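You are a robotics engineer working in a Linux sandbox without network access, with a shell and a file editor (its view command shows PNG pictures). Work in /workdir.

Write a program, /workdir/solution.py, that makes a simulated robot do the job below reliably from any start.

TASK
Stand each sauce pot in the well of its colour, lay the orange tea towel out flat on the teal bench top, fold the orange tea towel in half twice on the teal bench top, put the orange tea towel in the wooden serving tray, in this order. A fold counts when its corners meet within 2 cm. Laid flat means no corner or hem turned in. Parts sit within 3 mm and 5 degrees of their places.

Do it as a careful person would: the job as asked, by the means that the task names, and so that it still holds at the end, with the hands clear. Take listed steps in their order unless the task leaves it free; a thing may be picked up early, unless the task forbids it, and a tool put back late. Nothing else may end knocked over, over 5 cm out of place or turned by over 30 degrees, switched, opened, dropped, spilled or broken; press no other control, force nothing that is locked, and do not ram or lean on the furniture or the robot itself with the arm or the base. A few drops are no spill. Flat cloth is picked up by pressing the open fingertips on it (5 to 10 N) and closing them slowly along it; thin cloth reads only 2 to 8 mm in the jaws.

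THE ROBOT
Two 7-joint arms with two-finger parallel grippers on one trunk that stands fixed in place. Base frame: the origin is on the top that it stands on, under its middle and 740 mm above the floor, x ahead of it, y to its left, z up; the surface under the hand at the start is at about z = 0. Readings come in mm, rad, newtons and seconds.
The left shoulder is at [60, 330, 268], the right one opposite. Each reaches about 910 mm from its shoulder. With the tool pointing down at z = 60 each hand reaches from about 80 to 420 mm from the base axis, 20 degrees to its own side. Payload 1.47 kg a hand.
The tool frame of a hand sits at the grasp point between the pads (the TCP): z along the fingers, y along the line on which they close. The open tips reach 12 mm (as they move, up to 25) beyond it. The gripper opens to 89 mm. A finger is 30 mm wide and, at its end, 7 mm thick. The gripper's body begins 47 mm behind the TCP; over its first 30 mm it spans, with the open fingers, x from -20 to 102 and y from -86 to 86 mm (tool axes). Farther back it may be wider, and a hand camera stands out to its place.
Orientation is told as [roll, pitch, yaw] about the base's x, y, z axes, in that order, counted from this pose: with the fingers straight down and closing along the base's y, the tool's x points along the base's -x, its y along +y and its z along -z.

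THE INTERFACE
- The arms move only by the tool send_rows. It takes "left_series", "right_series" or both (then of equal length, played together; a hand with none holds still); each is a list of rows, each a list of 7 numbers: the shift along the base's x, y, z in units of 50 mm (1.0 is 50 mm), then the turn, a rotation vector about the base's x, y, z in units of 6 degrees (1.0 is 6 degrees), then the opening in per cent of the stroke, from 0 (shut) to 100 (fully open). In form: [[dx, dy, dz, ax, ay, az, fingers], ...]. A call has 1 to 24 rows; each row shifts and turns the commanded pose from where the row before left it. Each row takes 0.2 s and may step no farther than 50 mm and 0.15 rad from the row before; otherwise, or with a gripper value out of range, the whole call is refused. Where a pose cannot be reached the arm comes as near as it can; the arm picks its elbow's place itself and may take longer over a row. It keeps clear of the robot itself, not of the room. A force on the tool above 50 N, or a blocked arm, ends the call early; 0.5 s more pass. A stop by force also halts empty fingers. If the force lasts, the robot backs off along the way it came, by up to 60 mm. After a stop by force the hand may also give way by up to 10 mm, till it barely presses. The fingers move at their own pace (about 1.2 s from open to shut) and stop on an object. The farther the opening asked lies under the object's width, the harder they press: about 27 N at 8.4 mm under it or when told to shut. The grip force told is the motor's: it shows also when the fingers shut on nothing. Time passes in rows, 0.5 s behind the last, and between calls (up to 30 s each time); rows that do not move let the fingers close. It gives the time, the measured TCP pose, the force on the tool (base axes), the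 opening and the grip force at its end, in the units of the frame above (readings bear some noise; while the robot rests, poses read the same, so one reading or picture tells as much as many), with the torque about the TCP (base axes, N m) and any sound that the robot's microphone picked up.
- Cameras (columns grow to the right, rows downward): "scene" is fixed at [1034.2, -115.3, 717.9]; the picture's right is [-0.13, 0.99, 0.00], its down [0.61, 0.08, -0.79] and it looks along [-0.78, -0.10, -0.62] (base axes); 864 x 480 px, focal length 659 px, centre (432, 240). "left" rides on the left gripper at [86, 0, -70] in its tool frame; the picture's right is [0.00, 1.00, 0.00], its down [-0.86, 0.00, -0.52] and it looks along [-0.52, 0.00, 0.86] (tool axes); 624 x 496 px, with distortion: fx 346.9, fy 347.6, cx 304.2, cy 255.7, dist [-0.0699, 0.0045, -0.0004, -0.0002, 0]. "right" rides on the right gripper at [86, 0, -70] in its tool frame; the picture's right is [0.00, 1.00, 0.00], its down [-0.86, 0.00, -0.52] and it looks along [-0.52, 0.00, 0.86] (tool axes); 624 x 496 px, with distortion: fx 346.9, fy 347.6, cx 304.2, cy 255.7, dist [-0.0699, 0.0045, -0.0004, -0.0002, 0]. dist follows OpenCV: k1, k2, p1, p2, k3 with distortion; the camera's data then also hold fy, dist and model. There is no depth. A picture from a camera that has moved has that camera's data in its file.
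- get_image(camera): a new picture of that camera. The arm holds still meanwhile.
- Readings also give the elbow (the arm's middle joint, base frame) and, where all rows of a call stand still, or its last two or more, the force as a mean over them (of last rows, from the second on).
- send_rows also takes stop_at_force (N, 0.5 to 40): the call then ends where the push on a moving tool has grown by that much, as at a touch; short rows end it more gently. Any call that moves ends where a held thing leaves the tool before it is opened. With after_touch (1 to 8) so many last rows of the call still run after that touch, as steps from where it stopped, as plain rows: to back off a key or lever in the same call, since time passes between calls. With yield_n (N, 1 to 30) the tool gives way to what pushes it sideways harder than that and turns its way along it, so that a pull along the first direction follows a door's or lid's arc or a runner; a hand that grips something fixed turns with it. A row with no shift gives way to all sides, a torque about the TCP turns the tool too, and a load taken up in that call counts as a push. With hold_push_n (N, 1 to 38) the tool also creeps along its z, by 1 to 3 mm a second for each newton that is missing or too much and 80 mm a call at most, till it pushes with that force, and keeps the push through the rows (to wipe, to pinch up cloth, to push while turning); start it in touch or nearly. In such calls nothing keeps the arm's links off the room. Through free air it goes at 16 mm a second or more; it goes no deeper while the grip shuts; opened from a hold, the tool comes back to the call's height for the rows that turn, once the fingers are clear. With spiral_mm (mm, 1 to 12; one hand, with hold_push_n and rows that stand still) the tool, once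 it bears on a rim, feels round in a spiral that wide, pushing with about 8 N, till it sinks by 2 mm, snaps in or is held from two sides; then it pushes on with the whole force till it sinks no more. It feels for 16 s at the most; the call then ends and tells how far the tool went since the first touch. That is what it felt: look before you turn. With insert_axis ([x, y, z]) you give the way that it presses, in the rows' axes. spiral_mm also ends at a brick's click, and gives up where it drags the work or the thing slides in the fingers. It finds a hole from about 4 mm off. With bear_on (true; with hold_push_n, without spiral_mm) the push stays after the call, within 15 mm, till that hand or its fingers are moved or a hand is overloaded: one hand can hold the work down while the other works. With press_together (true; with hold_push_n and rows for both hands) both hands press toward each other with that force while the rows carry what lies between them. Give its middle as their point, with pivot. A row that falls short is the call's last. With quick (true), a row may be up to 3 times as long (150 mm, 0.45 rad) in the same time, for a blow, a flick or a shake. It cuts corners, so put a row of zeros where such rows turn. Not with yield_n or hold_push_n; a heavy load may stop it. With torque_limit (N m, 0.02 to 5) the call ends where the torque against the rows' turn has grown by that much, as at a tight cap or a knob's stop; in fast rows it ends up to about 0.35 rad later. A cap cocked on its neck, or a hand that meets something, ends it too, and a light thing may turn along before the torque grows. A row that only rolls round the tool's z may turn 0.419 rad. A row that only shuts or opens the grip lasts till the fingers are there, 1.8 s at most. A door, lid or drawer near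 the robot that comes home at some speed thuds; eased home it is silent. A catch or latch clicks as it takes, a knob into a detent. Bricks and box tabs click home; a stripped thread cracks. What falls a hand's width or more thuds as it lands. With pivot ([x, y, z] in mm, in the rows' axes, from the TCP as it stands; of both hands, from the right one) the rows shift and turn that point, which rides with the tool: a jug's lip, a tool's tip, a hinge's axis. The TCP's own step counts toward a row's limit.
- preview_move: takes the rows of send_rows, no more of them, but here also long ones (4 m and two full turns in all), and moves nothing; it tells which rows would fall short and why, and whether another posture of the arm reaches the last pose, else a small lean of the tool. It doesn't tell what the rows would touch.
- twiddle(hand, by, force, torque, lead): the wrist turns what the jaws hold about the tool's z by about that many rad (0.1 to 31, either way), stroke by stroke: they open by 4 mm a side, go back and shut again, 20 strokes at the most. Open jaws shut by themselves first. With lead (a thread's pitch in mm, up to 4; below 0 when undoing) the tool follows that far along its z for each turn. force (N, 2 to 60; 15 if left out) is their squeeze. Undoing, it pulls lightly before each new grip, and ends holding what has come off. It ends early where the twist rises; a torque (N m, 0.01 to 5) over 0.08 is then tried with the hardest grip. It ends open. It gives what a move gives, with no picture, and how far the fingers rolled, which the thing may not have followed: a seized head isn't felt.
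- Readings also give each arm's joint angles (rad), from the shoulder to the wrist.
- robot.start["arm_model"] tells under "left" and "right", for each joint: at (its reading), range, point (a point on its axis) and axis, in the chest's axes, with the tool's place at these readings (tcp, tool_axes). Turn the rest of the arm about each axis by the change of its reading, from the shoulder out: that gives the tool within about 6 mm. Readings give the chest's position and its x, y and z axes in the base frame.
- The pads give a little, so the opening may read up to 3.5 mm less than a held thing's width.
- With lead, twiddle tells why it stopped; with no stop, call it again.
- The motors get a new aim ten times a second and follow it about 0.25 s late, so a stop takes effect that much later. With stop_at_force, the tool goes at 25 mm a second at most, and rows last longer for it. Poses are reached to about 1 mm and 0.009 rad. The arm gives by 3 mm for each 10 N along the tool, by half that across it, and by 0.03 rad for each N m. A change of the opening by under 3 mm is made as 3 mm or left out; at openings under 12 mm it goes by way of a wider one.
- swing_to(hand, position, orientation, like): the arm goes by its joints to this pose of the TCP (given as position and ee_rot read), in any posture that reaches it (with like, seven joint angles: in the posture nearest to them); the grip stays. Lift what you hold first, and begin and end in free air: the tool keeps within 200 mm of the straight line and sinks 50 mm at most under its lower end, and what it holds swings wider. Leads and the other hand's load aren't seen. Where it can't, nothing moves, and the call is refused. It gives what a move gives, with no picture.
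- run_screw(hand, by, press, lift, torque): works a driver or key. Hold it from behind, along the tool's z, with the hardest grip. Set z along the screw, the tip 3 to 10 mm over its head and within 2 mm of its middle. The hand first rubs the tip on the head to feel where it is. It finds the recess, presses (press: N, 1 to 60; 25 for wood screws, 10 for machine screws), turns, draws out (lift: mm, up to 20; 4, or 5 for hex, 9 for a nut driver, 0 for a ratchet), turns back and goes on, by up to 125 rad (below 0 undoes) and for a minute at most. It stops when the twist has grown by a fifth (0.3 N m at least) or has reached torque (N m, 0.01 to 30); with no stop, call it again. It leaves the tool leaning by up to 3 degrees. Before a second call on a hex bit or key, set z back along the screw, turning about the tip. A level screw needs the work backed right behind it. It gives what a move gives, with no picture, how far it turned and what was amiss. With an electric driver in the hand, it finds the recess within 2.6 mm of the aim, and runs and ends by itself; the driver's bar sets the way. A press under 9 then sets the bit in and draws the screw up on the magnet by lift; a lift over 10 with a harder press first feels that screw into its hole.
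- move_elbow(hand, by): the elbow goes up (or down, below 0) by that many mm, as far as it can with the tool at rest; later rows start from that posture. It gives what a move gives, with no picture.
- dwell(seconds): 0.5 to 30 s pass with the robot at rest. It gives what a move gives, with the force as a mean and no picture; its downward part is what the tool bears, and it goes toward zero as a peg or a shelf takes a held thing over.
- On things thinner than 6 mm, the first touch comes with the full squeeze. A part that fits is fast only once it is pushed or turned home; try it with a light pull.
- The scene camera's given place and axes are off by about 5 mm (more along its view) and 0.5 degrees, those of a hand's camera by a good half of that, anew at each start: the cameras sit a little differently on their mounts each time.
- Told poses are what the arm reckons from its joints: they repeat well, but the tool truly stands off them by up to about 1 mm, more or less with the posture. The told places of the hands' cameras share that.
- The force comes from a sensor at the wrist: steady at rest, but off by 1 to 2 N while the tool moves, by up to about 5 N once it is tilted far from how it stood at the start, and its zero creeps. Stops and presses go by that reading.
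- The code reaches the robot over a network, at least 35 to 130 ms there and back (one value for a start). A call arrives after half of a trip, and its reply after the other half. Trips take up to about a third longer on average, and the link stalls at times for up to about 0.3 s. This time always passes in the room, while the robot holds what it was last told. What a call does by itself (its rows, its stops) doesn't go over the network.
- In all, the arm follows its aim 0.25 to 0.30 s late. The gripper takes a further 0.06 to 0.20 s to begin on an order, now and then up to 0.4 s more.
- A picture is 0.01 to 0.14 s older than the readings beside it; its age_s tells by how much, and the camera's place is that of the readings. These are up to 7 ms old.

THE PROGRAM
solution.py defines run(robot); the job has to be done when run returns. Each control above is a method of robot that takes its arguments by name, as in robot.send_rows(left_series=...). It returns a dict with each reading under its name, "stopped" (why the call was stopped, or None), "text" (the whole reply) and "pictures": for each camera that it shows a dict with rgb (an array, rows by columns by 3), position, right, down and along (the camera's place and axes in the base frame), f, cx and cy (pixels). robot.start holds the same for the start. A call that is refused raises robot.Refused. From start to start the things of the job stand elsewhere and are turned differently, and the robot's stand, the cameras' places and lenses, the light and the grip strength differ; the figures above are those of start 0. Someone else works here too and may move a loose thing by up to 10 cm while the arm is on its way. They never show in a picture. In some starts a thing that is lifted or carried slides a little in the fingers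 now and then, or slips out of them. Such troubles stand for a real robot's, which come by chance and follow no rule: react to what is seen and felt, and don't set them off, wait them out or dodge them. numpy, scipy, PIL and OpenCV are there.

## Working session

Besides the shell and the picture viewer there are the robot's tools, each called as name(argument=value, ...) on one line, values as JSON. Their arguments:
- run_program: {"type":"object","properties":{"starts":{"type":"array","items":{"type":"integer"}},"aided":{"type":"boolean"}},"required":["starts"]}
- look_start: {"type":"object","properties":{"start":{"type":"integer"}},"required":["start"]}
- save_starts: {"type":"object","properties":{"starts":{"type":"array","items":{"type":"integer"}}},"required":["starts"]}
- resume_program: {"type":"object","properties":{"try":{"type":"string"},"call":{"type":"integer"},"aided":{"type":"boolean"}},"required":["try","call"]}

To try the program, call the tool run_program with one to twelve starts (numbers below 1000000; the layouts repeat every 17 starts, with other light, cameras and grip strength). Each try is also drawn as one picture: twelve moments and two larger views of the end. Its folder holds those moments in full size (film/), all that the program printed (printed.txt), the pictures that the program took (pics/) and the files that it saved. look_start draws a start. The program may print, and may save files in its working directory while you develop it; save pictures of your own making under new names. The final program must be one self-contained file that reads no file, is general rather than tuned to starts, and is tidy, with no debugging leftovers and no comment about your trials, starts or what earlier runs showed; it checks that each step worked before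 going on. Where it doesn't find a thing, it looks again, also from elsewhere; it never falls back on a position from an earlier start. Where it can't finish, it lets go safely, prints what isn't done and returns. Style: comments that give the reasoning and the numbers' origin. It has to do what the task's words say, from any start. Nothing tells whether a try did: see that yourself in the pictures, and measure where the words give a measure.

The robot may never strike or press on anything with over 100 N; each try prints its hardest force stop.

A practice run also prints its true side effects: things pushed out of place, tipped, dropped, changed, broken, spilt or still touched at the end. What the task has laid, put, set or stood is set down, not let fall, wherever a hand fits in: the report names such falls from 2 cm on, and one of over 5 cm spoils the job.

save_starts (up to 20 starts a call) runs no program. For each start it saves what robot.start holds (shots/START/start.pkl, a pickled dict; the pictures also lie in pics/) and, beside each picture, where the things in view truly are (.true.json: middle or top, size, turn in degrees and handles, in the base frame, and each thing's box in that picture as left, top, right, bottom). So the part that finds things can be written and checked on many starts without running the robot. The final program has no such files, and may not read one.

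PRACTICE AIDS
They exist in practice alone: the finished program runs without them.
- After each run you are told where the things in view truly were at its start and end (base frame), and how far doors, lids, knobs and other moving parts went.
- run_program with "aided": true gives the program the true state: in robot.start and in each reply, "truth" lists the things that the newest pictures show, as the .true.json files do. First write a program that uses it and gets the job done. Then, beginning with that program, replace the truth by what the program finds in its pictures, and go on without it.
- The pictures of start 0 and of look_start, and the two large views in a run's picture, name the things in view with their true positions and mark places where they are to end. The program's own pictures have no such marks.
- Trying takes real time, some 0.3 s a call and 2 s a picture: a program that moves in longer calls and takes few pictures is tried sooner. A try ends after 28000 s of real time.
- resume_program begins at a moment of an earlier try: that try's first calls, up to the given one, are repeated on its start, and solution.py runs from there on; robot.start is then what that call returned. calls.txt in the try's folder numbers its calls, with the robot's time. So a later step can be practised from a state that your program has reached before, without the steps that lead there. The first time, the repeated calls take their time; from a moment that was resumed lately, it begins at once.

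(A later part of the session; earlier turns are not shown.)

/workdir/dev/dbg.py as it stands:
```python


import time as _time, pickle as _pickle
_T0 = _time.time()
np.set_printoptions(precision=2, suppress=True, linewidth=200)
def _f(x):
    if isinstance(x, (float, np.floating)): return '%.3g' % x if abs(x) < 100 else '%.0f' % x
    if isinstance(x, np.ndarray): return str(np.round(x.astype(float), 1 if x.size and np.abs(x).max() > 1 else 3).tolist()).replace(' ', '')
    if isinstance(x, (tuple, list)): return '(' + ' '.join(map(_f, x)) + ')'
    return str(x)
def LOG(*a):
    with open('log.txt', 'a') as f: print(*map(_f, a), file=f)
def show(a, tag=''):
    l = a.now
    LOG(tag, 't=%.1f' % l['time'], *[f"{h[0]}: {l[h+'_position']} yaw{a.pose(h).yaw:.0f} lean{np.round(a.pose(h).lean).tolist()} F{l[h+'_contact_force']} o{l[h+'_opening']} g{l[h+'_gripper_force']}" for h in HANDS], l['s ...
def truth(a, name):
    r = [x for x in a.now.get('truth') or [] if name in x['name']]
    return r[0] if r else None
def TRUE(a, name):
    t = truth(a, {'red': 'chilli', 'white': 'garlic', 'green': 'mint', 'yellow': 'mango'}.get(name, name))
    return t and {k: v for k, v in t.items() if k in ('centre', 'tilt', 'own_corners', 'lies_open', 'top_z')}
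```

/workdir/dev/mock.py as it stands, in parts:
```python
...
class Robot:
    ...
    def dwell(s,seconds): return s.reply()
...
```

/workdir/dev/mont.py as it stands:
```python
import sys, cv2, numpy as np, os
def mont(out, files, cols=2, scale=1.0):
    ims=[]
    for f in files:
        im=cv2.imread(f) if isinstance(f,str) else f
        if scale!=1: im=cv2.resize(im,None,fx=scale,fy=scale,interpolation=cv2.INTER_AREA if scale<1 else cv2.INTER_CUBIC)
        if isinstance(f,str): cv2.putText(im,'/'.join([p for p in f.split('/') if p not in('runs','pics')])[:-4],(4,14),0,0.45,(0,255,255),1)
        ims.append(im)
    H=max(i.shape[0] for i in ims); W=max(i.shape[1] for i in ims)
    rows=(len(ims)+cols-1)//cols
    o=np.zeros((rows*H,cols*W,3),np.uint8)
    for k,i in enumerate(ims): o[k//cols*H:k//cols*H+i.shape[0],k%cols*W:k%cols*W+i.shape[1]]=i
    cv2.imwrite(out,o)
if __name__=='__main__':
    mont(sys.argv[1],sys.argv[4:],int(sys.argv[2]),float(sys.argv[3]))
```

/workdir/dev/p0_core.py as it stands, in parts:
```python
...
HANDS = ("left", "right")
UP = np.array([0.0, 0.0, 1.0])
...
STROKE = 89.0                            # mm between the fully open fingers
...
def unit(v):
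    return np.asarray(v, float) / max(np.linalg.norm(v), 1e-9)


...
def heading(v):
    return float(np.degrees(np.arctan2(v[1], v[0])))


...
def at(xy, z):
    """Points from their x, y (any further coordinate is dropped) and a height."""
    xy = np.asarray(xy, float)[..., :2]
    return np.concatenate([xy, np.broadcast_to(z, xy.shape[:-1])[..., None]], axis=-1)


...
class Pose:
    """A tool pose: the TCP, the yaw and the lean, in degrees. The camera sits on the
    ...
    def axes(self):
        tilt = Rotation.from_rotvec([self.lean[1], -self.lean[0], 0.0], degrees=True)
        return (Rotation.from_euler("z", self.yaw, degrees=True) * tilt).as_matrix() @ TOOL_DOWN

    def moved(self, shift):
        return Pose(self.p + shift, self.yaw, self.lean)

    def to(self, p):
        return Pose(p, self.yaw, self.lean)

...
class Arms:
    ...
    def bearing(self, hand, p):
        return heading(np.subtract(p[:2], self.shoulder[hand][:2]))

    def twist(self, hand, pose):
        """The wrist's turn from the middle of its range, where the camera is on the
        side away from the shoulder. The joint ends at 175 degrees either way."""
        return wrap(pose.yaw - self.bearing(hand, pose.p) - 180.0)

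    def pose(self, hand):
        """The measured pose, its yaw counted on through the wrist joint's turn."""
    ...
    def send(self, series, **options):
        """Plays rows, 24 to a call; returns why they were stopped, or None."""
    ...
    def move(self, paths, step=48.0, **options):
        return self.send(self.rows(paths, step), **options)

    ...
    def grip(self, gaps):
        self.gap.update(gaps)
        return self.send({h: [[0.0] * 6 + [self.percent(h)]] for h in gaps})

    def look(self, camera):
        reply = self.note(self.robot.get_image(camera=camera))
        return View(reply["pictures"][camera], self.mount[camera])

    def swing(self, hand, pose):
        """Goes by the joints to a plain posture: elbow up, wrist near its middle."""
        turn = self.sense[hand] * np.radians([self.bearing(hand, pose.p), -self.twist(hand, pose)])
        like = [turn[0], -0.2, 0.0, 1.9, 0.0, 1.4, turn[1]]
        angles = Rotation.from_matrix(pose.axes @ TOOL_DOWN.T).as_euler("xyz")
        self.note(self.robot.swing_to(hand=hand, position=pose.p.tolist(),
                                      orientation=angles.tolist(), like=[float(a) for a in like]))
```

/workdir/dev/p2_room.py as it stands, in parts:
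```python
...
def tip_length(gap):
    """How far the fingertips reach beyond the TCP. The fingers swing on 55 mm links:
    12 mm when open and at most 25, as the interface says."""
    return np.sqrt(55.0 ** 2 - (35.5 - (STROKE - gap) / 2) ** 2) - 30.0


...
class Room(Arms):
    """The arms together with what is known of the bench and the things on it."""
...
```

View /workdir/v/lay.png

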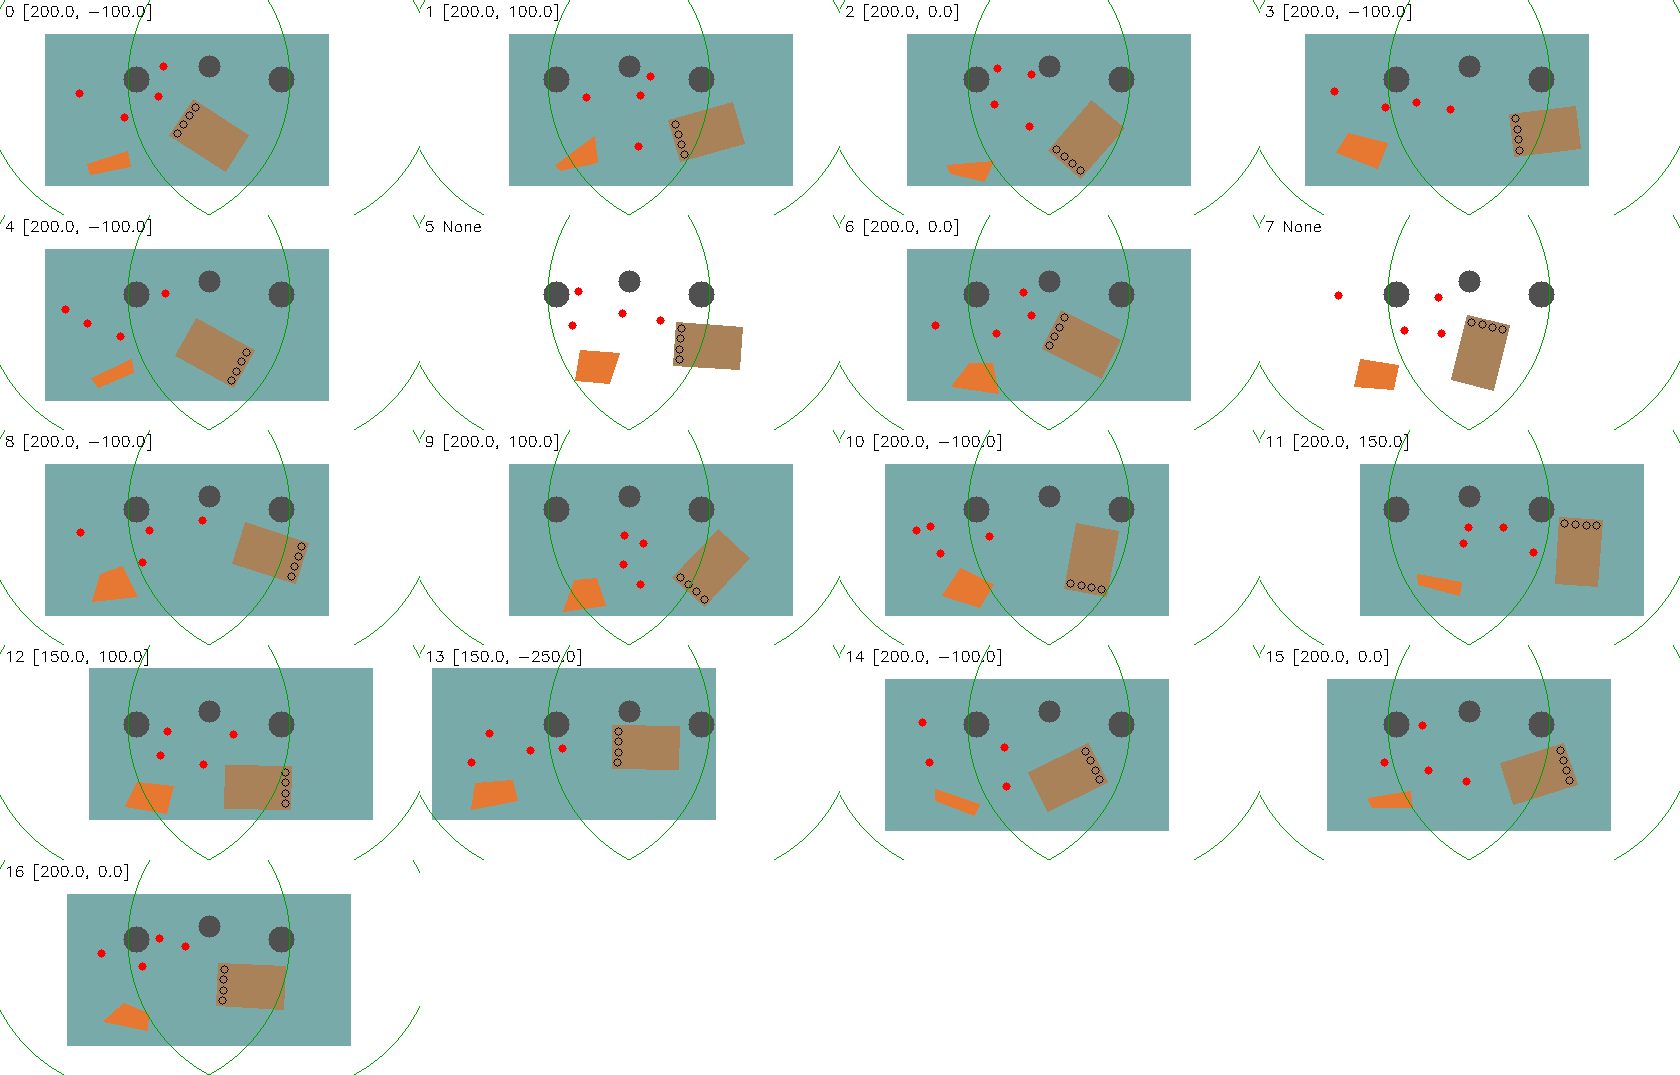

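```bash
cd /workdir && cat > dev/t1.py <<'E'
def tw(a, cam='scene'):
    a.look(cam); t = truth(a, 'towel')
    LOG('  towel', cam, t and (t['own_corners'], t['lies_open'], t['top_z']))
    return t
def pinch(a, h, xy, yaw, gap=40., push=7., z0=4.):
    a.gap[h] = gap
    tip = tip_length(gap)
    a.move({h: [Pose(at(xy, 110), yaw), Pose(at(xy, tip + z0 + 6), yaw)]}); show(a, 'above')
    still = lambda g: [0.]*6 + [100*g/STROKE]
    a.send({h: [still(gap)]*6}, hold_push_n=push); show(a, 'pressed')
    a.send({h: [still(g) for g in np.linspace(gap, 0, 9)[1:]] + [still(0)]*2}, hold_push_n=push); show(a, 'closed')
    a.gap[h] = 0
def run(robot):
    a = Room(robot)
    for h in sorted(HANDS, key=lambda h: -a.pose(h).p[1] * a.shoulder[h][1]):
        a.swing(h, Pose((400, a.shoulder[h][1], 430), 180, (14, 0)))
    t = tw(a, 'right'); c = np.array(t['centre'])
    a.gap['right'] = 50
    a.move({'right': [Pose(at(c, 150), 180), Pose(at(c, 35), 180)]})
    a.grip({'right': 0}); show(a, 'shut')
    a.move({'right': [Pose(at(c, 420), 180), Pose((400, 0, 400), 180)]}); t = tw(a)
    low = min(c[2] for c in t['own_corners']); hang = 400 - low
    a.move({'right': [Pose((400, 0, hang), 180), Pose((400, -hang, 35), 180)]}, 30); show(a, 'laid')
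    a.grip({'right': 60}); a.move({'right': [Pose((400, -hang, 200), 180), Pose((400, -450, 350), 180)], 'left': Pose((380, -80, 380), 150, (-10, 0))})
    t = tw(a, 'left'); C = np.array(t['own_corners']); k = int(C[:, 1].argmax())
    inward = unit(np.array(t['centre'][:2]) - C[k, :2]); xy = C[k, :2] + 22*inward
    yaw = heading(inward) + 90
    yaw = min((yaw, yaw + 180), key=lambda y: abs(a.twist('left', Pose(at(xy, 0), y))))
    pinch(a, 'left', xy, yaw); a.look('left')
    a.move({'left': [Pose(at(xy, 520), yaw), Pose((400, -250, 520), yaw)], 'right': Pose((380, -600, 330), 100, (20, 0))}); show(a, 'hung'); t = tw(a); a.look('right')
    low = min(c[2] for c in t['own_corners']); hang = 520 - low
    a.move({'left': [Pose((400, -250, hang), yaw), Pose((400, -250 + hang, 45), yaw)]}, 30); show(a, 'laid')
    a.move({'right': Pose((380, -120, 400), 200, (-10, 0))})
    t = tw(a, 'right'); C = np.array(t['own_corners'])
    j = max([(k + 1) % 4, (k + 3) % 4], key=lambda i: abs(C[i, 0] - 400))
    inward = unit(np.array(t['centre'][:2]) - C[j, :2]); xy = C[j, :2] + 22*inward
    y2 = heading(inward) + 90
    y2 = min((y2, y2 + 180), key=lambda y: abs(a.twist('right', Pose(at(xy, 0), y))))
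    pinch(a, 'right', xy, y2); a.look('right')
    a.move({'right': [Pose(at(xy, 150), y2), Pose((450, -130, 420), y2)], 'left': [a.pose('left').moved(100*UP), Pose((450, 110, 420), yaw)]}); show(a, 'both'); tw(a)
    a.move({'right': Pose((450, -330, 420), y2)}, 10, stop_at_force=4.); show(a, 'stretched'); tw(a); a.look('left'); a.look('right')
    P = {h: a.pose(h) for h in HANDS}
    a.move({h: P[h].moved((0, -5*np.sign(P[h].p[1]), 0)) for h in HANDS})
    P = {h: a.pose(h) for h in HANDS}
    a.move({h: [P[h].to((520, P[h].p[1], 330)), P[h].to((220, P[h].p[1], 32))] for h in HANDS}, 25); show(a, 'laid'); tw(a)
    a.grip({'left': 40, 'right': 40})
    a.move({'left': [a.pose('left').moved(150*UP), Pose((400, 400, 400), 180)], 'right': [a.pose('right').moved(150*UP), Pose((380, -30, 400), 200, (-10, 0))]})
    tw(a, 'right'); show(a, 'end')
E
cat dev/p0_core.py dev/p1_see.py dev/p2_room.py dev/p3_pots.py dev/dbg.py dev/t1.py > solution.py; python3 -m pyflakes solution.py 2>/dev/null | head; python3 -c "import ast;ast.parse(open('solution.py').read())"
```

```text
(no output)
```

run_program(starts=[3,10,8], aided=true)

```text
start 3: the program ran to its end; ended at 81 s after 39 calls; force stops 0; side effects: none; picture: runs/007_start3/film.png
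truly, at the start (base frame, mm): wooden serving tray middle [296.0, 346.0, 16.0], turned -173.0 degrees; chilli sauce pot middle [114.0, -611.0, 30.0], turned -29.0 degrees; garlic sauce pot middle [187.0, -378.0, 30.0], turned -73.0 degrees; mint sauce pot middle [166.0, -239.0, 30.0], turned 95.0 degrees; mango sauce pot middle [197.0, -84.0, 30.0], turned -78.0 degrees; orange tea towel middle [377.0, -481.0, 22.0], its own corners [[418.0, -584.0, 15.0], [346.0, -497.0, 1.0], [434.0, -456.0, 19.0], [328.0, -570.0, 38.0]], 25% lying open; teal bench top top [200.0, -100.0, 0.0], turned 90.0 degrees; serving tray top [293.0, 377.0, 6.0], turned -173.0 degrees
truly, at the end (base frame, mm): wooden serving tray middle [296.0, 346.0, 16.0], turned -173.0 degrees; chilli sauce pot middle [114.0, -611.0, 30.0], turned -29.0 degrees; garlic sauce pot middle [187.0, -378.0, 30.0], turned -73.0 degrees; mint sauce pot middle [166.0, -239.0, 30.0], turned 95.0 degrees; mango sauce pot middle [197.0, -84.0, 30.0], turned -78.0 degrees; orange tea towel middle [340.0, -15.0, 14.0], its own corners [[554.0, -25.0, 0.0], [262.0, 24.0, 1.0], [195.0, 69.0, 2.0], [336.0, -3.0, 1.0]], 29% lying open; teal bench top top [200.0, -100.0, 0.0], turned 90.0 degrees; serving tray top [293.0, 377.0, 6.0], turned -173.0 degrees

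start 10: the program ran to its end; ended at 89 s after 38 calls; force stops 1, the hardest at 52 N; side effects: none; picture: runs/007_start10/film.png
truly, at the start (base frame, mm): wooden serving tray middle [291.0, 193.0, 16.0], turned -101.0 degrees; chilli sauce pot middle [262.0, -492.0, 30.0], turned 128.0 degrees; garlic sauce pot middle [182.0, -270.0, 30.0], turned 98.0 degrees; mint sauce pot middle [138.0, -538.0, 30.0], turned -80.0 degrees; mango sauce pot middle [158.0, -603.0, 30.0], turned -84.0 degrees; orange tea towel middle [426.0, -374.0, 24.0], its own corners [[474.0, -462.0, 24.0], [406.0, -396.0, 1.0], [475.0, -349.0, 36.0], [371.0, -450.0, 2.0]], 26% lying open; teal bench top top [200.0, -100.0, 0.0], turned 90.0 degrees; serving tray top [260.0, 199.0, 6.0], turned -101.0 degrees
truly, at the end (base frame, mm): wooden serving tray middle [276.0, 186.0, 16.0], turned -102.0 degrees; chilli sauce pot middle [262.0, -492.0, 30.0], turned 128.0 degrees; garlic sauce pot middle [182.0, -270.0, 30.0], turned 98.0 degrees; mint sauce pot middle [138.0, -538.0, 30.0], turned -80.0 degrees; mango sauce pot middle [158.0, -603.0, 30.0], turned -84.0 degrees; orange tea towel middle [400.0, -307.0, 18.0], its own corners [[362.0, -355.0, 1.0], [400.0, -285.0, 1.0], [358.0, -313.0, 1.0], [216.0, -313.0, 13.0]], 30% lying open; teal bench top top [200.0, -100.0, 0.0], turned 90.0 degrees; serving tray top [246.0, 192.0, 6.0], turned -102.0 degrees

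start 8: the program ran to its end; ended at 89 s after 38 calls; force stops 0; side effects: none; picture: runs/007_start8/film.png
truly, at the start (base frame, mm): wooden serving tray middle [260.0, 279.0, 16.0], turned -18.0 degrees; chilli sauce pot middle [164.0, -584.0, 30.0], turned 167.0 degrees; garlic sauce pot middle [301.0, -301.0, 30.0], turned 48.0 degrees; mint sauce pot middle [110.0, -31.0, 30.0], turned 45.0 degrees; mango sauce pot middle [155.0, -272.0, 30.0], turned -136.0 degrees; orange tea towel middle [415.0, -438.0, 26.0], its own corners [[493.0, -500.0, 11.0], [402.0, -470.0, 1.0], [469.0, -375.0, 16.0], [439.0, -513.0, 62.0]], 23% lying open; teal bench top top [200.0, -100.0, 0.0], turned 90.0 degrees; serving tray top [251.0, 249.0, 6.0], turned -18.0 degrees
truly, at the end (base frame, mm): wooden serving tray middle [261.0, 286.0, 16.0], turned -19.0 degrees; chilli sauce pot middle [164.0, -584.0, 30.0], turned 167.0 degrees; garlic sauce pot middle [301.0, -301.0, 30.0], turned 48.0 degrees; mint sauce pot middle [110.0, -31.0, 30.0], turned 45.0 degrees; mango sauce pot middle [155.0, -272.0, 30.0], turned -136.0 degrees; orange tea towel middle [382.0, -341.0, 15.0], its own corners [[574.0, -344.0, 35.0], [254.0, -320.0, 1.0], [263.0, -320.0, 1.0], [410.0, -330.0, 2.0]], 26% lying open; teal bench top top [200.0, -100.0, 0.0], turned 90.0 degrees; serving tray top [251.0, 257.0, 6.0], turned -19.0 degrees
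```

```bash
cd /workdir && cut -c1-250 runs/007_start3/log.txt; ls runs/007_start3/pics/*.png | xargs -n1 basename | tr '\n' ' '; python3 dev/mont.py v/a.png 4 0.55 $(ls runs/007_start3/pics/*.png | tail -n +4)
```

```text
  towel right (((418 -584 15) (346 -497 1) (434 -456 19) (328 -570 38)) 0.25 64)
shut t=11.3 l: [400.2, 329.7, 429.9] yaw180 lean[14.0, 0.0] F[0.2, -0.2, -0.3] o89.0 g0.1 r: [376.5, -481.5, 34.7] yaw180 lean[0.0, 0.0] F[0.0, -0.3, 0.5] o3.2 g13.6 None wall 18
  towel scene (((375 -22 241) (458 39 80) (324 9 85) (347 -31 333)) 0.16 413)
laid t=20.3 l: [400.2, 329.7, 429.9] yaw180 lean[14.0, 0.0] F[0.1, -0.2, -0.4] o89.0 g0.1 r: [401.7, -321.3, 38.1] yaw180 lean[-0.0, -0.0] F[0.3, 0.7, 6.8] o3.5 g27.9 None wall 55
  towel left (((353 -216 1) (438 -64 1) (297 -115 1) (339 -324 3)) 0.45 52)
above t=29.1 l: [433.7, -85.9, 33.3] yaw168 lean[-0.0, -0.0] F[0.0, -0.1, -0.4] o40.0 g0.0 r: [397.1, -447.6, 344.5] yaw180 lean[1.0, 1.0] F[0.0, 0.4, -0.1] o60.5 g0.0 None wall 75
pressed t=30.9 l: [434.5, -87.7, 26.0] yaw168 lean[-1.0, -0.0] F[-1.4, 1.0, 7.7] o40.3 g1.1 r: [397.1, -447.6, 344.5] yaw180 lean[1.0, 1.0] F[-0.2, 0.1, -0.1] o60.5 g0.2 None wall 80
closed t=39.8 l: [435.6, -87.2, 26.8] yaw168 lean[-1.0, 0.0] F[0.9, 0.6, 6.8] o2.9 g3.7 r: [397.1, -447.6, 344.5] yaw180 lean[1.0, 1.0] F[-0.1, 0.1, 0.0] o60.5 g0.1 None wall 104
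hung t=42.7 l: [430.6, -83.7, 454.8] yaw168 lean[1.0, -0.0] F[0.2, -0.1, -0.6] o2.6 g27.6 r: [380.6, -587.1, 331.7] yaw107 lean[18.0, -0.0] F[0.2, -0.3, -0.2] o60.5 g0.0 None wall 114
  towel scene (((478 -66 94) (434 -37 378) (410 -41 334) (380 -88 69)) 0.12 445)
laid t=45.2 l: [429.8, -21.3, 395.6] yaw168 lean[1.0, 0.0] F[0.1, -0.1, -0.5] o2.6 g28.0 r: [380.9, -586.8, 331.8] yaw107 lean[18.0, -0.0] F[0.0, 0.0, -0.2] o60.5 g0.0 None wall 122
  towel right (((497 -20 35) (438 26 318) (403 23 274) (388 -13 9)) 0.13 386)
above t=50.2 l: [431.5, -19.4, 396.0] yaw168 lean[1.0, 0.0] F[2.2, 4.4, 0.3] o1.9 g27.9 r: [409.6, -90.6, 308.9] yaw222 lean[-8.0, -0.0] F[-2.2, -4.6, -1.0] o40.3 g0.1 None wall 134
pressed t=52.1 l: [431.6, -19.4, 394.2] yaw168 lean[1.0, -0.0] F[2.4, 4.3, -2.4] o1.9 g27.4 r: [410.4, -89.8, 304.0] yaw223 lean[-8.0, -0.0] F[-2.6, -4.4, 2.2] o40.3 g0.2 None wall 138
closed t=54.8 l: [431.5, -20.0, 394.8] yaw168 lean[1.0, 0.0] F[2.9, 3.4, -2.0] o1.9 g27.7 r: [410.1, -89.5, 296.4] yaw223 lean[-8.0, -0.0] F[-2.7, -3.6, 1.8] o14.4 g0.0 None wall 145
both t=55.7 l: [431.5, -20.0, 394.8] yaw168 lean[1.0, 0.0] F[0.9, 0.4, -0.2] o2.6 g28.0 r: [410.4, -88.8, 295.8] yaw223 lean[-8.0, -0.0] F[-0.5, -0.3, 0.0] o0.0 g11.2 stopped in row 1 (left hand): the arm was blocked (hand on the other arm); the comm
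  towel scene (((501 -23 34) (438 29 319) (405 22 274) (388 -18 8)) 0.13 385)
stretched t=68.1 l: [431.7, -19.7, 394.5] yaw168 lean[1.0, -0.0] F[0.3, 0.0, -0.6] o2.6 g28.2 r: [450.2, -330.2, 419.0] yaw274 lean[0.0, 0.0] F[0.2, 0.0, 0.0] o0.0 g22.8 None wall 176
  towel scene (((502 -20 33) (438 29 319) (406 22 274) (390 -17 7)) 0.13 385)
laid t=75.5 l: [220.5, -15.4, 33.6] yaw169 lean[1.0, 0.0] F[1.0, -0.6, 2.7] o2.6 g28.2 r: [239.1, -324.2, 50.6] yaw273 lean[0.0, 0.0] F[0.1, 0.0, -0.1] o0.0 g22.2 None wall 205
  towel scene (((552 -23 1) (271 29 1) (193 68 3) (336 -3 1)) 0.28 46)
  towel right (((554 -25 0) (262 24 1) (195 69 2) (336 -3 1)) 0.29 45)
end t=80.7 l: [399.5, 400.3, 400.8] yaw180 lean[0.0, 0.0] F[0.1, -0.1, -0.1] o40.3 g0.1 r: [379.5, -29.9, 399.9] yaw200 lean[-10.0, -0.0] F[0.1, 0.3, -0.3] o40.0 g0.0 None wall 217
000_left.png 000_right.png 000_scene.png 004_right.png 009_scene.png 014_left.png 020_left.png 022_scene.png 023_right.png 028_right.png 033_right.png 035_scene.png 039_scene.png 040_left.png 041_right.png 045_scene.png 049_right.png 
```

View /workdir/v/a.png

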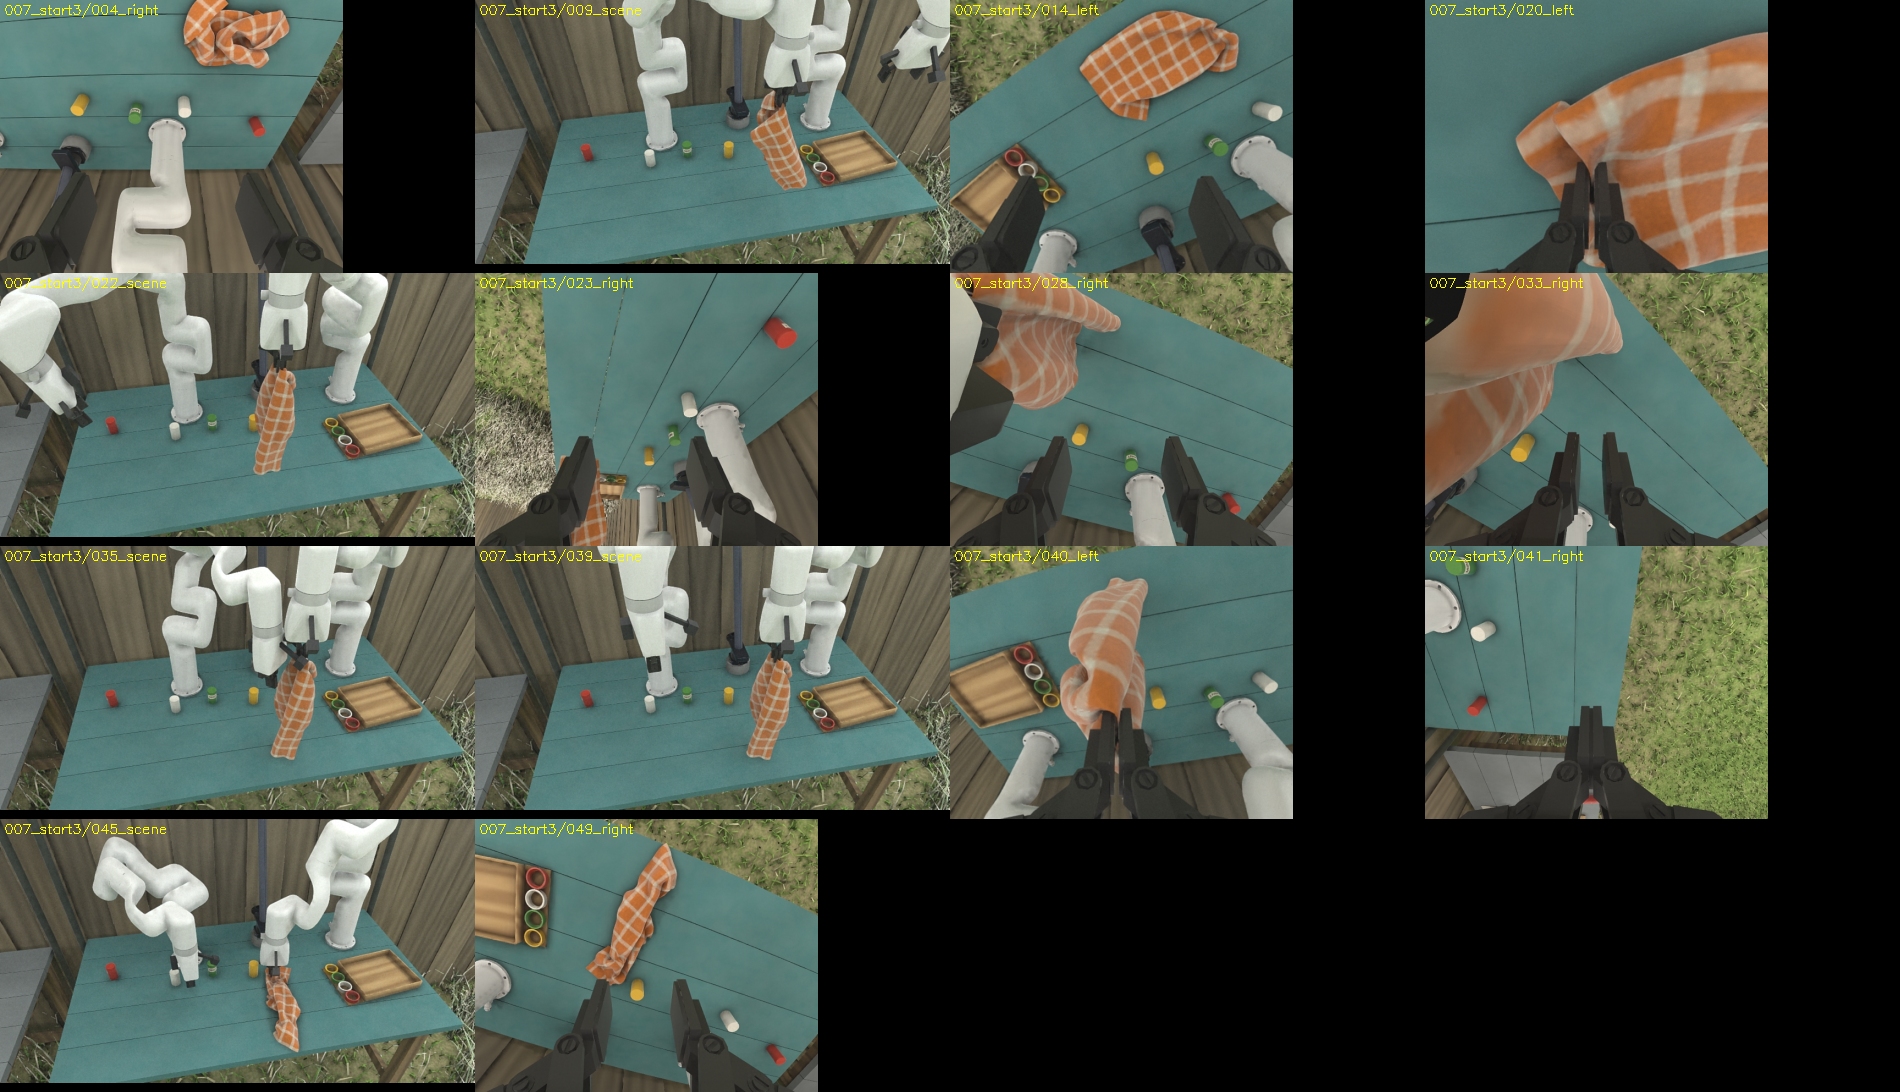

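```bash
cd /workdir && sed -n 15,34p runs/007_start3/calls.txt | cut -c1-260; grep -E "towel|closed|stretched" runs/007_start10/log.txt | cut -c1-200;  grep -E "towel|closed|stretched" runs/007_start8/log.txt | cut -c1-200; python3 dev/mont.py v/a.png 3 0.9 runs/007_start{3,10,8}/pics/014_left.png runs/007_start{3,10,8}/pics/020_left.png
```

```text
15 39.9 s get_image
16 42.7 s send_rows
17 42.8 s get_image
18 42.9 s get_image
19 43.8 s send_rows
20 45.2 s send_rows
21 48.6 s send_rows
22 48.8 s get_image
23 50.2 s send_rows
24 52.1 s send_rows
25 54.8 s send_rows
26 54.9 s get_image
27 55.7 s send_rows
28 55.8 s get_image
29 65.8 s send_rows
30 68.1 s send_rows
31 68.2 s get_image
32 68.4 s get_image
33 68.5 s get_image
34 69.4 s send_rows
  towel right (((474 -462 24) (406 -396 1) (475 -349 36) (371 -450 2)) 0.26 67)
  towel scene (((416 -63 241) (363 -4 120) (349 -2 108) (345 -61 318)) 0.13 401)
  towel left (((407 -241 1) (364 -89 1) (365 -56 1) (323 -358 1)) 0.31 55)
closed t=39.3 l: [369.6, -80.6, 27.8] yaw188 lean[-1.0, 1.0] F[-0.4, -1.1, 7.4] o0.0 g22.2 r: [398.2, -449.3, 347.2] yaw180 lean[0.0, -0.0] F[0.2, 0.2, -0.1] o59.5 g0.1 None wall 111
  towel scene (((399 -231 3) (361 -73 1) (362 -40 1) (323 -358 1)) 0.32 55)
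  towel right (((399 -231 3) (361 -73 1) (362 -40 1) (323 -358 1)) 0.32 55)
closed t=63.5 l: [364.9, 76.0, 362.6] yaw188 lean[1.0, -1.0] F[-0.1, 0.0, -0.3] o0.0 g23.1 r: [333.8, -337.3, 27.1] yaw156 lean[-0.0, -0.0] F[0.6, 0.4, 7.0] o5.1 g3.2 None wall 156
  towel scene (((457 -192 201) (484 -151 1) (415 -110 33) (449 -133 393)) 0.13 405)
stretched t=76.7 l: [449.5, 109.7, 420.7] yaw188 lean[-0.0, 0.0] F[0.0, 0.2, -0.1] o0.0 g22.8 r: [450.0, -328.0, 419.6] yaw156 lean[-0.0, -0.0] F[0.2, 0.0, 0.0] o2.0 g27.7 None wall 191
  towel scene (((446 -389 204) (451 -290 1) (400 -311 35) (451 -331 394)) 0.14 406)
  towel scene (((362 -355 1) (400 -285 1) (358 -313 1) (237 -322 21)) 0.29 53)
  towel right (((362 -355 1) (400 -285 1) (358 -313 1) (216 -313 13)) 0.3 51)
  towel right (((493 -500 11) (402 -470 1) (469 -375 16) (439 -513 62)) 0.23 76)
  towel scene (((481 -19 306) (424 -25 122) (339 -15 90) (418 -48 363)) 0.11 394)
  towel left (((492 -262 1) (437 -91 1) (348 -39 1) (416 -376 1)) 0.43 39)
closed t=37.0 l: [355.8, -62.3, 26.1] yaw198 lean[-0.0, 0.0] F[0.6, -0.1, 6.5] o0.0 g22.6 r: [399.5, -449.3, 348.0] yaw180 lean[0.0, 0.0] F[0.0, -0.4, 0.1] o59.5 g0.1 None wall 107
  towel scene (((492 -262 1) (433 -85 1) (346 -37 1) (403 -380 1)) 0.44 41)
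  towel right (((492 -262 1) (433 -85 1) (346 -37 1) (403 -380 1)) 0.44 41)
closed t=61.9 l: [355.6, 81.3, 375.4] yaw198 lean[0.0, -0.0] F[-0.1, 0.1, -0.2] o0.0 g23.1 r: [430.4, -105.9, 27.5] yaw170 lean[-0.0, -0.0] F[-0.3, -0.6, 6.5] o4.0 g4.6 None wall 152
  towel scene (((539 -207 97) (470 -130 373) (392 -107 309) (410 -145 35)) 0.11 417)
stretched t=74.4 l: [449.5, 110.4, 419.6] yaw198 lean[0.0, 0.0] F[-0.2, 0.1, 0.0] o0.0 g22.4 r: [450.4, -329.7, 420.5] yaw170 lean[0.0, -0.0] F[-0.5, -0.4, 0.3] o3.7 g3.3 None wall 189
  towel scene (((529 -415 100) (472 -329 377) (392 -313 313) (439 -330 34)) 0.1 422)
  towel scene (((573 -344 36) (256 -322 4) (263 -319 4) (410 -330 2)) 0.25 46)
  towel right (((574 -344 35) (254 -320 1) (263 -320 1) (410 -330 2)) 0.26 47)
```

View /workdir/v/a.png

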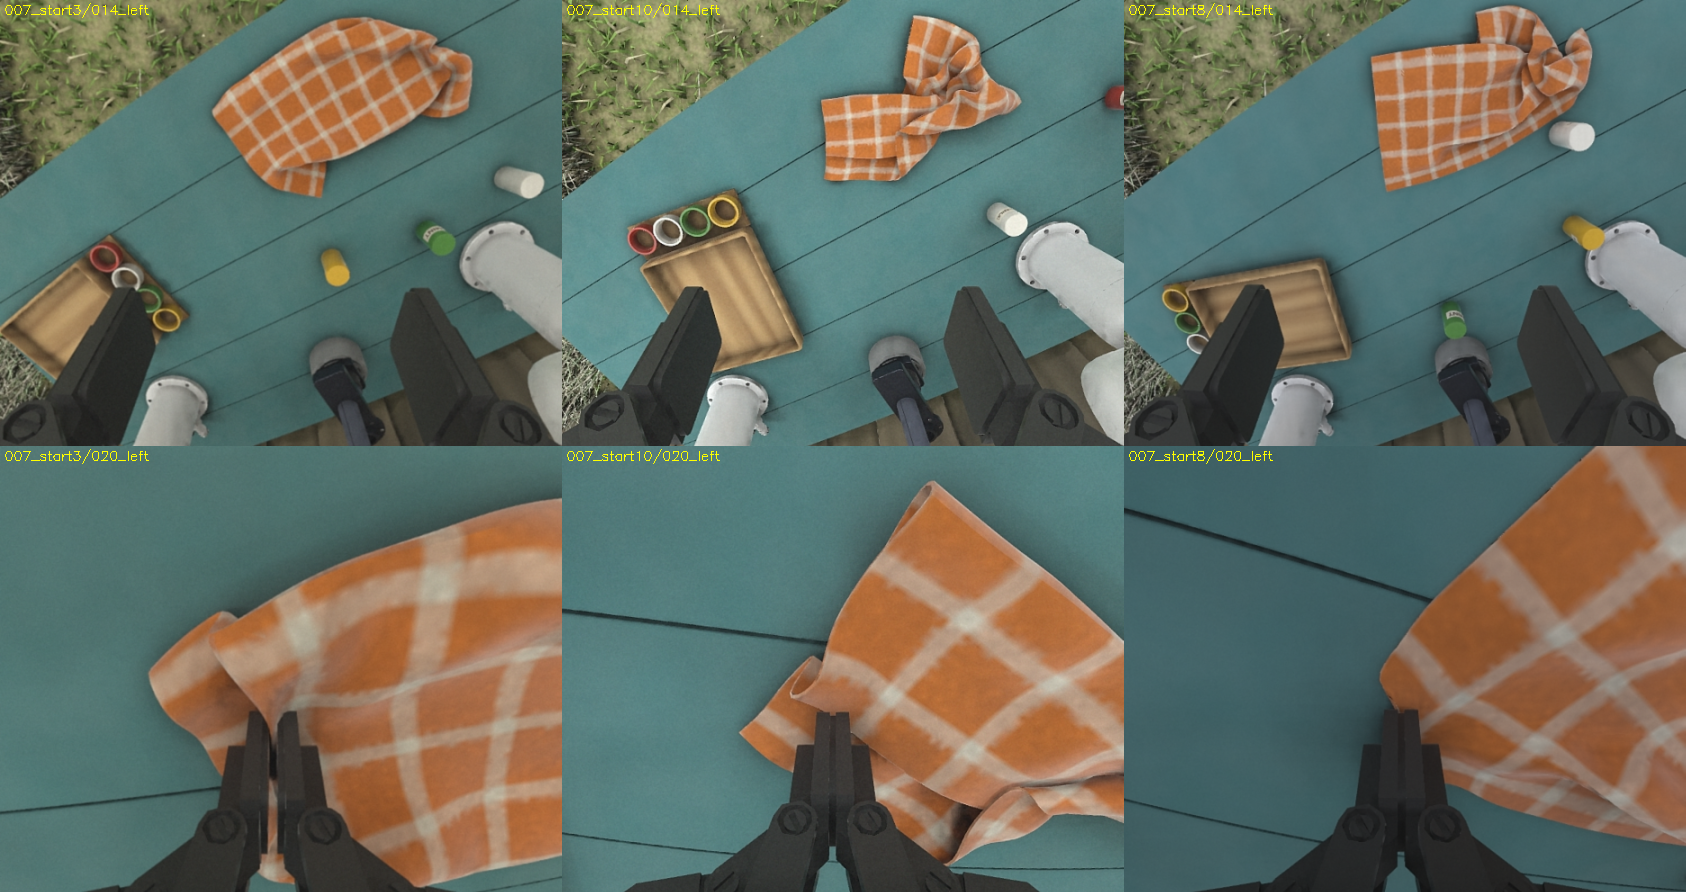

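```bash
cd /workdir && cat > dev/t2.py <<'E'
def tw(a, cam='scene'):
    a.look(cam); t = truth(a, 'towel')
    LOG('  towel', cam, t and (t['own_corners'], t['lies_open'], t['top_z']))
    return t
def out(a, h, p, lean=85):
    return Pose(p, a.bearing(h, p) + 180, (-lean, 0))
def grab(a, h, p):
    g = out(a, h, p); g = g.moved(-12*g.axes[:, 2]); a.gap[h] = 85
    a.move({h: g.moved(-130*g.axes[:, 2])}); a.look(h)
    a.move({h: g}, 25); a.look(h); a.grip({h: 0}); show(a, 'grab'); a.look(h)
def run(robot):
    a = Room(robot)
    for h in sorted(HANDS, key=lambda h: -a.pose(h).p[1] * a.shoulder[h][1]):
        a.swing(h, Pose((400, a.shoulder[h][1], 430), 180, (14, 0)))
    t = tw(a, 'right'); c = np.array(t['centre'])
    a.gap['right'] = 50
    a.move({'right': [Pose(at(c, 150), 180), Pose(at(c, 35), 180)]})
    a.grip({'right': 0}); show(a, 'shut')
    P = np.array([430., -40])
    a.move({'right': [Pose(at(c, 380), 180), out(a, 'right', at(P, 600))], 'left': out(a, 'left', at(P + (-140, 160), 280))}); show(a, 'up'); a.robot.dwell(seconds=1.); t = tw(a, 'left') or tw(a)
    C = np.array(t['own_corners']); k = int(C[:, 2].argmin())
    grab(a, 'left', C[k] + 12*UP)
    a.move({'right': out(a, 'right', at(P + (0, -130), 560)), 'left': out(a, 'left', at(P + (0, 90), 560))}); tw(a)
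    a.grip({'right': 85})
    a.move({'left': out(a, 'left', at(P + (0, 40), 680)), 'right': [out(a, 'right', at(P + (-140, -180), 560)), out(a, 'right', at(P + (-140, -150), 330))]}); show(a, 'up'); a.robot.dwell(seconds=1.); tw(a); t = tw(a, 'right') or tw(a)
    C = np.array(t['own_corners']); j = min([(k + 1) % 4, (k + 3) % 4], key=lambda i: C[i, 2])
    grab(a, 'right', C[j] + 12*UP)
    L, R = Pose((400, 90, 420), 90, (-40, 0)), Pose((400, -170, 420), -90, (-40, 0))
    a.move({'left': L, 'right': R}); show(a, 'both'); tw(a)
    a.move({'right': R.moved((0, -250, 0))}, 10, stop_at_force=4.); show(a, 'stretched'); tw(a); a.look('left'); a.look('right')
    a.move({'right': a.pose('right').moved((0, 8, 0))})
    Q = {h: a.pose(h) for h in HANDS}
    a.move({h: [Q[h].to((230, Q[h].p[1], 330)), Q[h].to((500, Q[h].p[1], 36))] for h in HANDS}, 25); show(a, 'laid'); tw(a)
    a.grip({'left': 40, 'right': 40})
    a.move({'left': [a.pose('left').moved((0, 80, 100)), Pose((400, 400, 400), 180)], 'right': [a.pose('right').moved((0, -80, 100)), Pose((380, -100, 400), 200, (-22, 0))]})
    tw(a, 'right'); show(a, 'end')
E
cat dev/p0_core.py dev/p1_see.py dev/p2_room.py dev/p3_pots.py dev/dbg.py dev/t2.py > solution.py; python3 -c "import ast;ast.parse(open('solution.py').read())"
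```

```text
(no output)
```

run_program(starts=[3,11,8], aided=true)

```text
start 3: the program ran to its end; ended at 73 s after 41 calls; force stops 0; side effects: pressed on teal bench shade with the arm or base; picture: runs/008_start3/film.png
truly, at the start (base frame, mm): wooden serving tray middle [296.0, 346.0, 16.0], turned -173.0 degrees; chilli sauce pot middle [114.0, -611.0, 30.0], turned -29.0 degrees; garlic sauce pot middle [187.0, -378.0, 30.0], turned -73.0 degrees; mint sauce pot middle [166.0, -239.0, 30.0], turned 95.0 degrees; mango sauce pot middle [197.0, -84.0, 30.0], turned -78.0 degrees; orange tea towel middle [377.0, -481.0, 22.0], its own corners [[418.0, -584.0, 15.0], [346.0, -497.0, 1.0], [434.0, -456.0, 19.0], [328.0, -570.0, 38.0]], 25% lying open; teal bench top top [200.0, -100.0, 0.0], turned 90.0 degrees; serving tray top [293.0, 377.0, 6.0], turned -173.0 degrees
truly, at the end (base frame, mm): wooden serving tray middle [296.0, 346.0, 16.0], turned -173.0 degrees; chilli sauce pot middle [114.0, -611.0, 30.0], turned -29.0 degrees; garlic sauce pot middle [187.0, -378.0, 30.0], turned -73.0 degrees; mint sauce pot middle [166.0, -239.0, 30.0], turned 95.0 degrees; mango sauce pot middle [197.0, -84.0, 30.0], turned -78.0 degrees; orange tea towel middle [407.0, 68.0, 13.0], its own corners [[247.0, -23.0, 1.0], [335.0, 138.0, 1.0], [391.0, 167.0, 2.0], [315.0, 68.0, 9.0]], 36% lying open; teal bench top top [200.0, -100.0, 0.0], turned 90.0 degrees; serving tray top [293.0, 377.0, 6.0], turned -173.0 degrees

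start 11: the program ran to its end; ended at 68 s after 40 calls; force stops 0; side effects: pressed on teal bench shade with the arm or base; picture: runs/008_start11/film.png
truly, at the start (base frame, mm): wooden serving tray middle [256.0, 500.0, 16.0], turned 86.0 degrees; chilli sauce pot middle [216.0, -24.0, 30.0], turned -127.0 degrees; garlic sauce pot middle [143.0, -2.0, 30.0], turned -38.0 degrees; mint sauce pot middle [141.0, 155.0, 30.0], turned -158.0 degrees; mango sauce pot middle [257.0, 293.0, 30.0], turned 77.0 degrees; orange tea towel middle [380.0, -130.0, 28.0], its own corners [[404.0, -228.0, 6.0], [342.0, -149.0, 1.0], [441.0, -108.0, 12.0], [377.0, -206.0, 42.0]], 17% lying open; teal bench top top [200.0, 150.0, 0.0], turned 90.0 degrees; serving tray top [286.0, 497.0, 6.0], turned 86.0 degrees
truly, at the end (base frame, mm): wooden serving tray middle [256.0, 500.0, 16.0], turned 86.0 degrees; chilli sauce pot middle [216.0, -24.0, 30.0], turned -127.0 degrees; garlic sauce pot middle [143.0, -2.0, 30.0], turned -38.0 degrees; mint sauce pot middle [141.0, 155.0, 30.0], turned -158.0 degrees; mango sauce pot middle [257.0, 293.0, 30.0], turned 77.0 degrees; orange tea towel middle [419.0, -155.0, 25.0], its own corners [[438.0, -190.0, 1.0], [450.0, -131.0, 1.0], [377.0, -149.0, 1.0], [445.0, -222.0, 1.0]], 22% lying open; teal bench top top [200.0, 150.0, 0.0], turned 90.0 degrees; serving tray top [286.0, 497.0, 6.0], turned 86.0 degrees

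start 8: the program ran to its end; ended at 71 s after 41 calls; force stops 0; side effects: none; picture: runs/008_start8/film.png
truly, at the start (base frame, mm): wooden serving tray middle [260.0, 279.0, 16.0], turned -18.0 degrees; chilli sauce pot middle [164.0, -584.0, 30.0], turned 167.0 degrees; garlic sauce pot middle [301.0, -301.0, 30.0], turned 48.0 degrees; mint sauce pot middle [110.0, -31.0, 30.0], turned 45.0 degrees; mango sauce pot middle [155.0, -272.0, 30.0], turned -136.0 degrees; orange tea towel middle [415.0, -438.0, 26.0], its own corners [[493.0, -500.0, 11.0], [402.0, -470.0, 1.0], [469.0, -375.0, 16.0], [439.0, -513.0, 62.0]], 23% lying open; teal bench top top [200.0, -100.0, 0.0], turned 90.0 degrees; serving tray top [251.0, 249.0, 6.0], turned -18.0 degrees
truly, at the end (base frame, mm): wooden serving tray middle [260.0, 279.0, 16.0], turned -18.0 degrees; chilli sauce pot middle [164.0, -584.0, 30.0], turned 167.0 degrees; garlic sauce pot middle [301.0, -301.0, 30.0], turned 48.0 degrees; mint sauce pot middle [110.0, -31.0, 30.0], turned 45.0 degrees; mango sauce pot middle [155.0, -272.0, 30.0], turned -136.0 degrees; orange tea towel middle [399.0, 78.0, 18.0], its own corners [[252.0, 76.0, 1.0], [350.0, 83.0, 1.0], [401.0, 179.0, 1.0], [274.0, 42.0, 1.0]], 26% lying open; teal bench top top [200.0, -100.0, 0.0], turned 90.0 degrees; serving tray top [251.0, 249.0, 6.0], turned -18.0 degrees
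```

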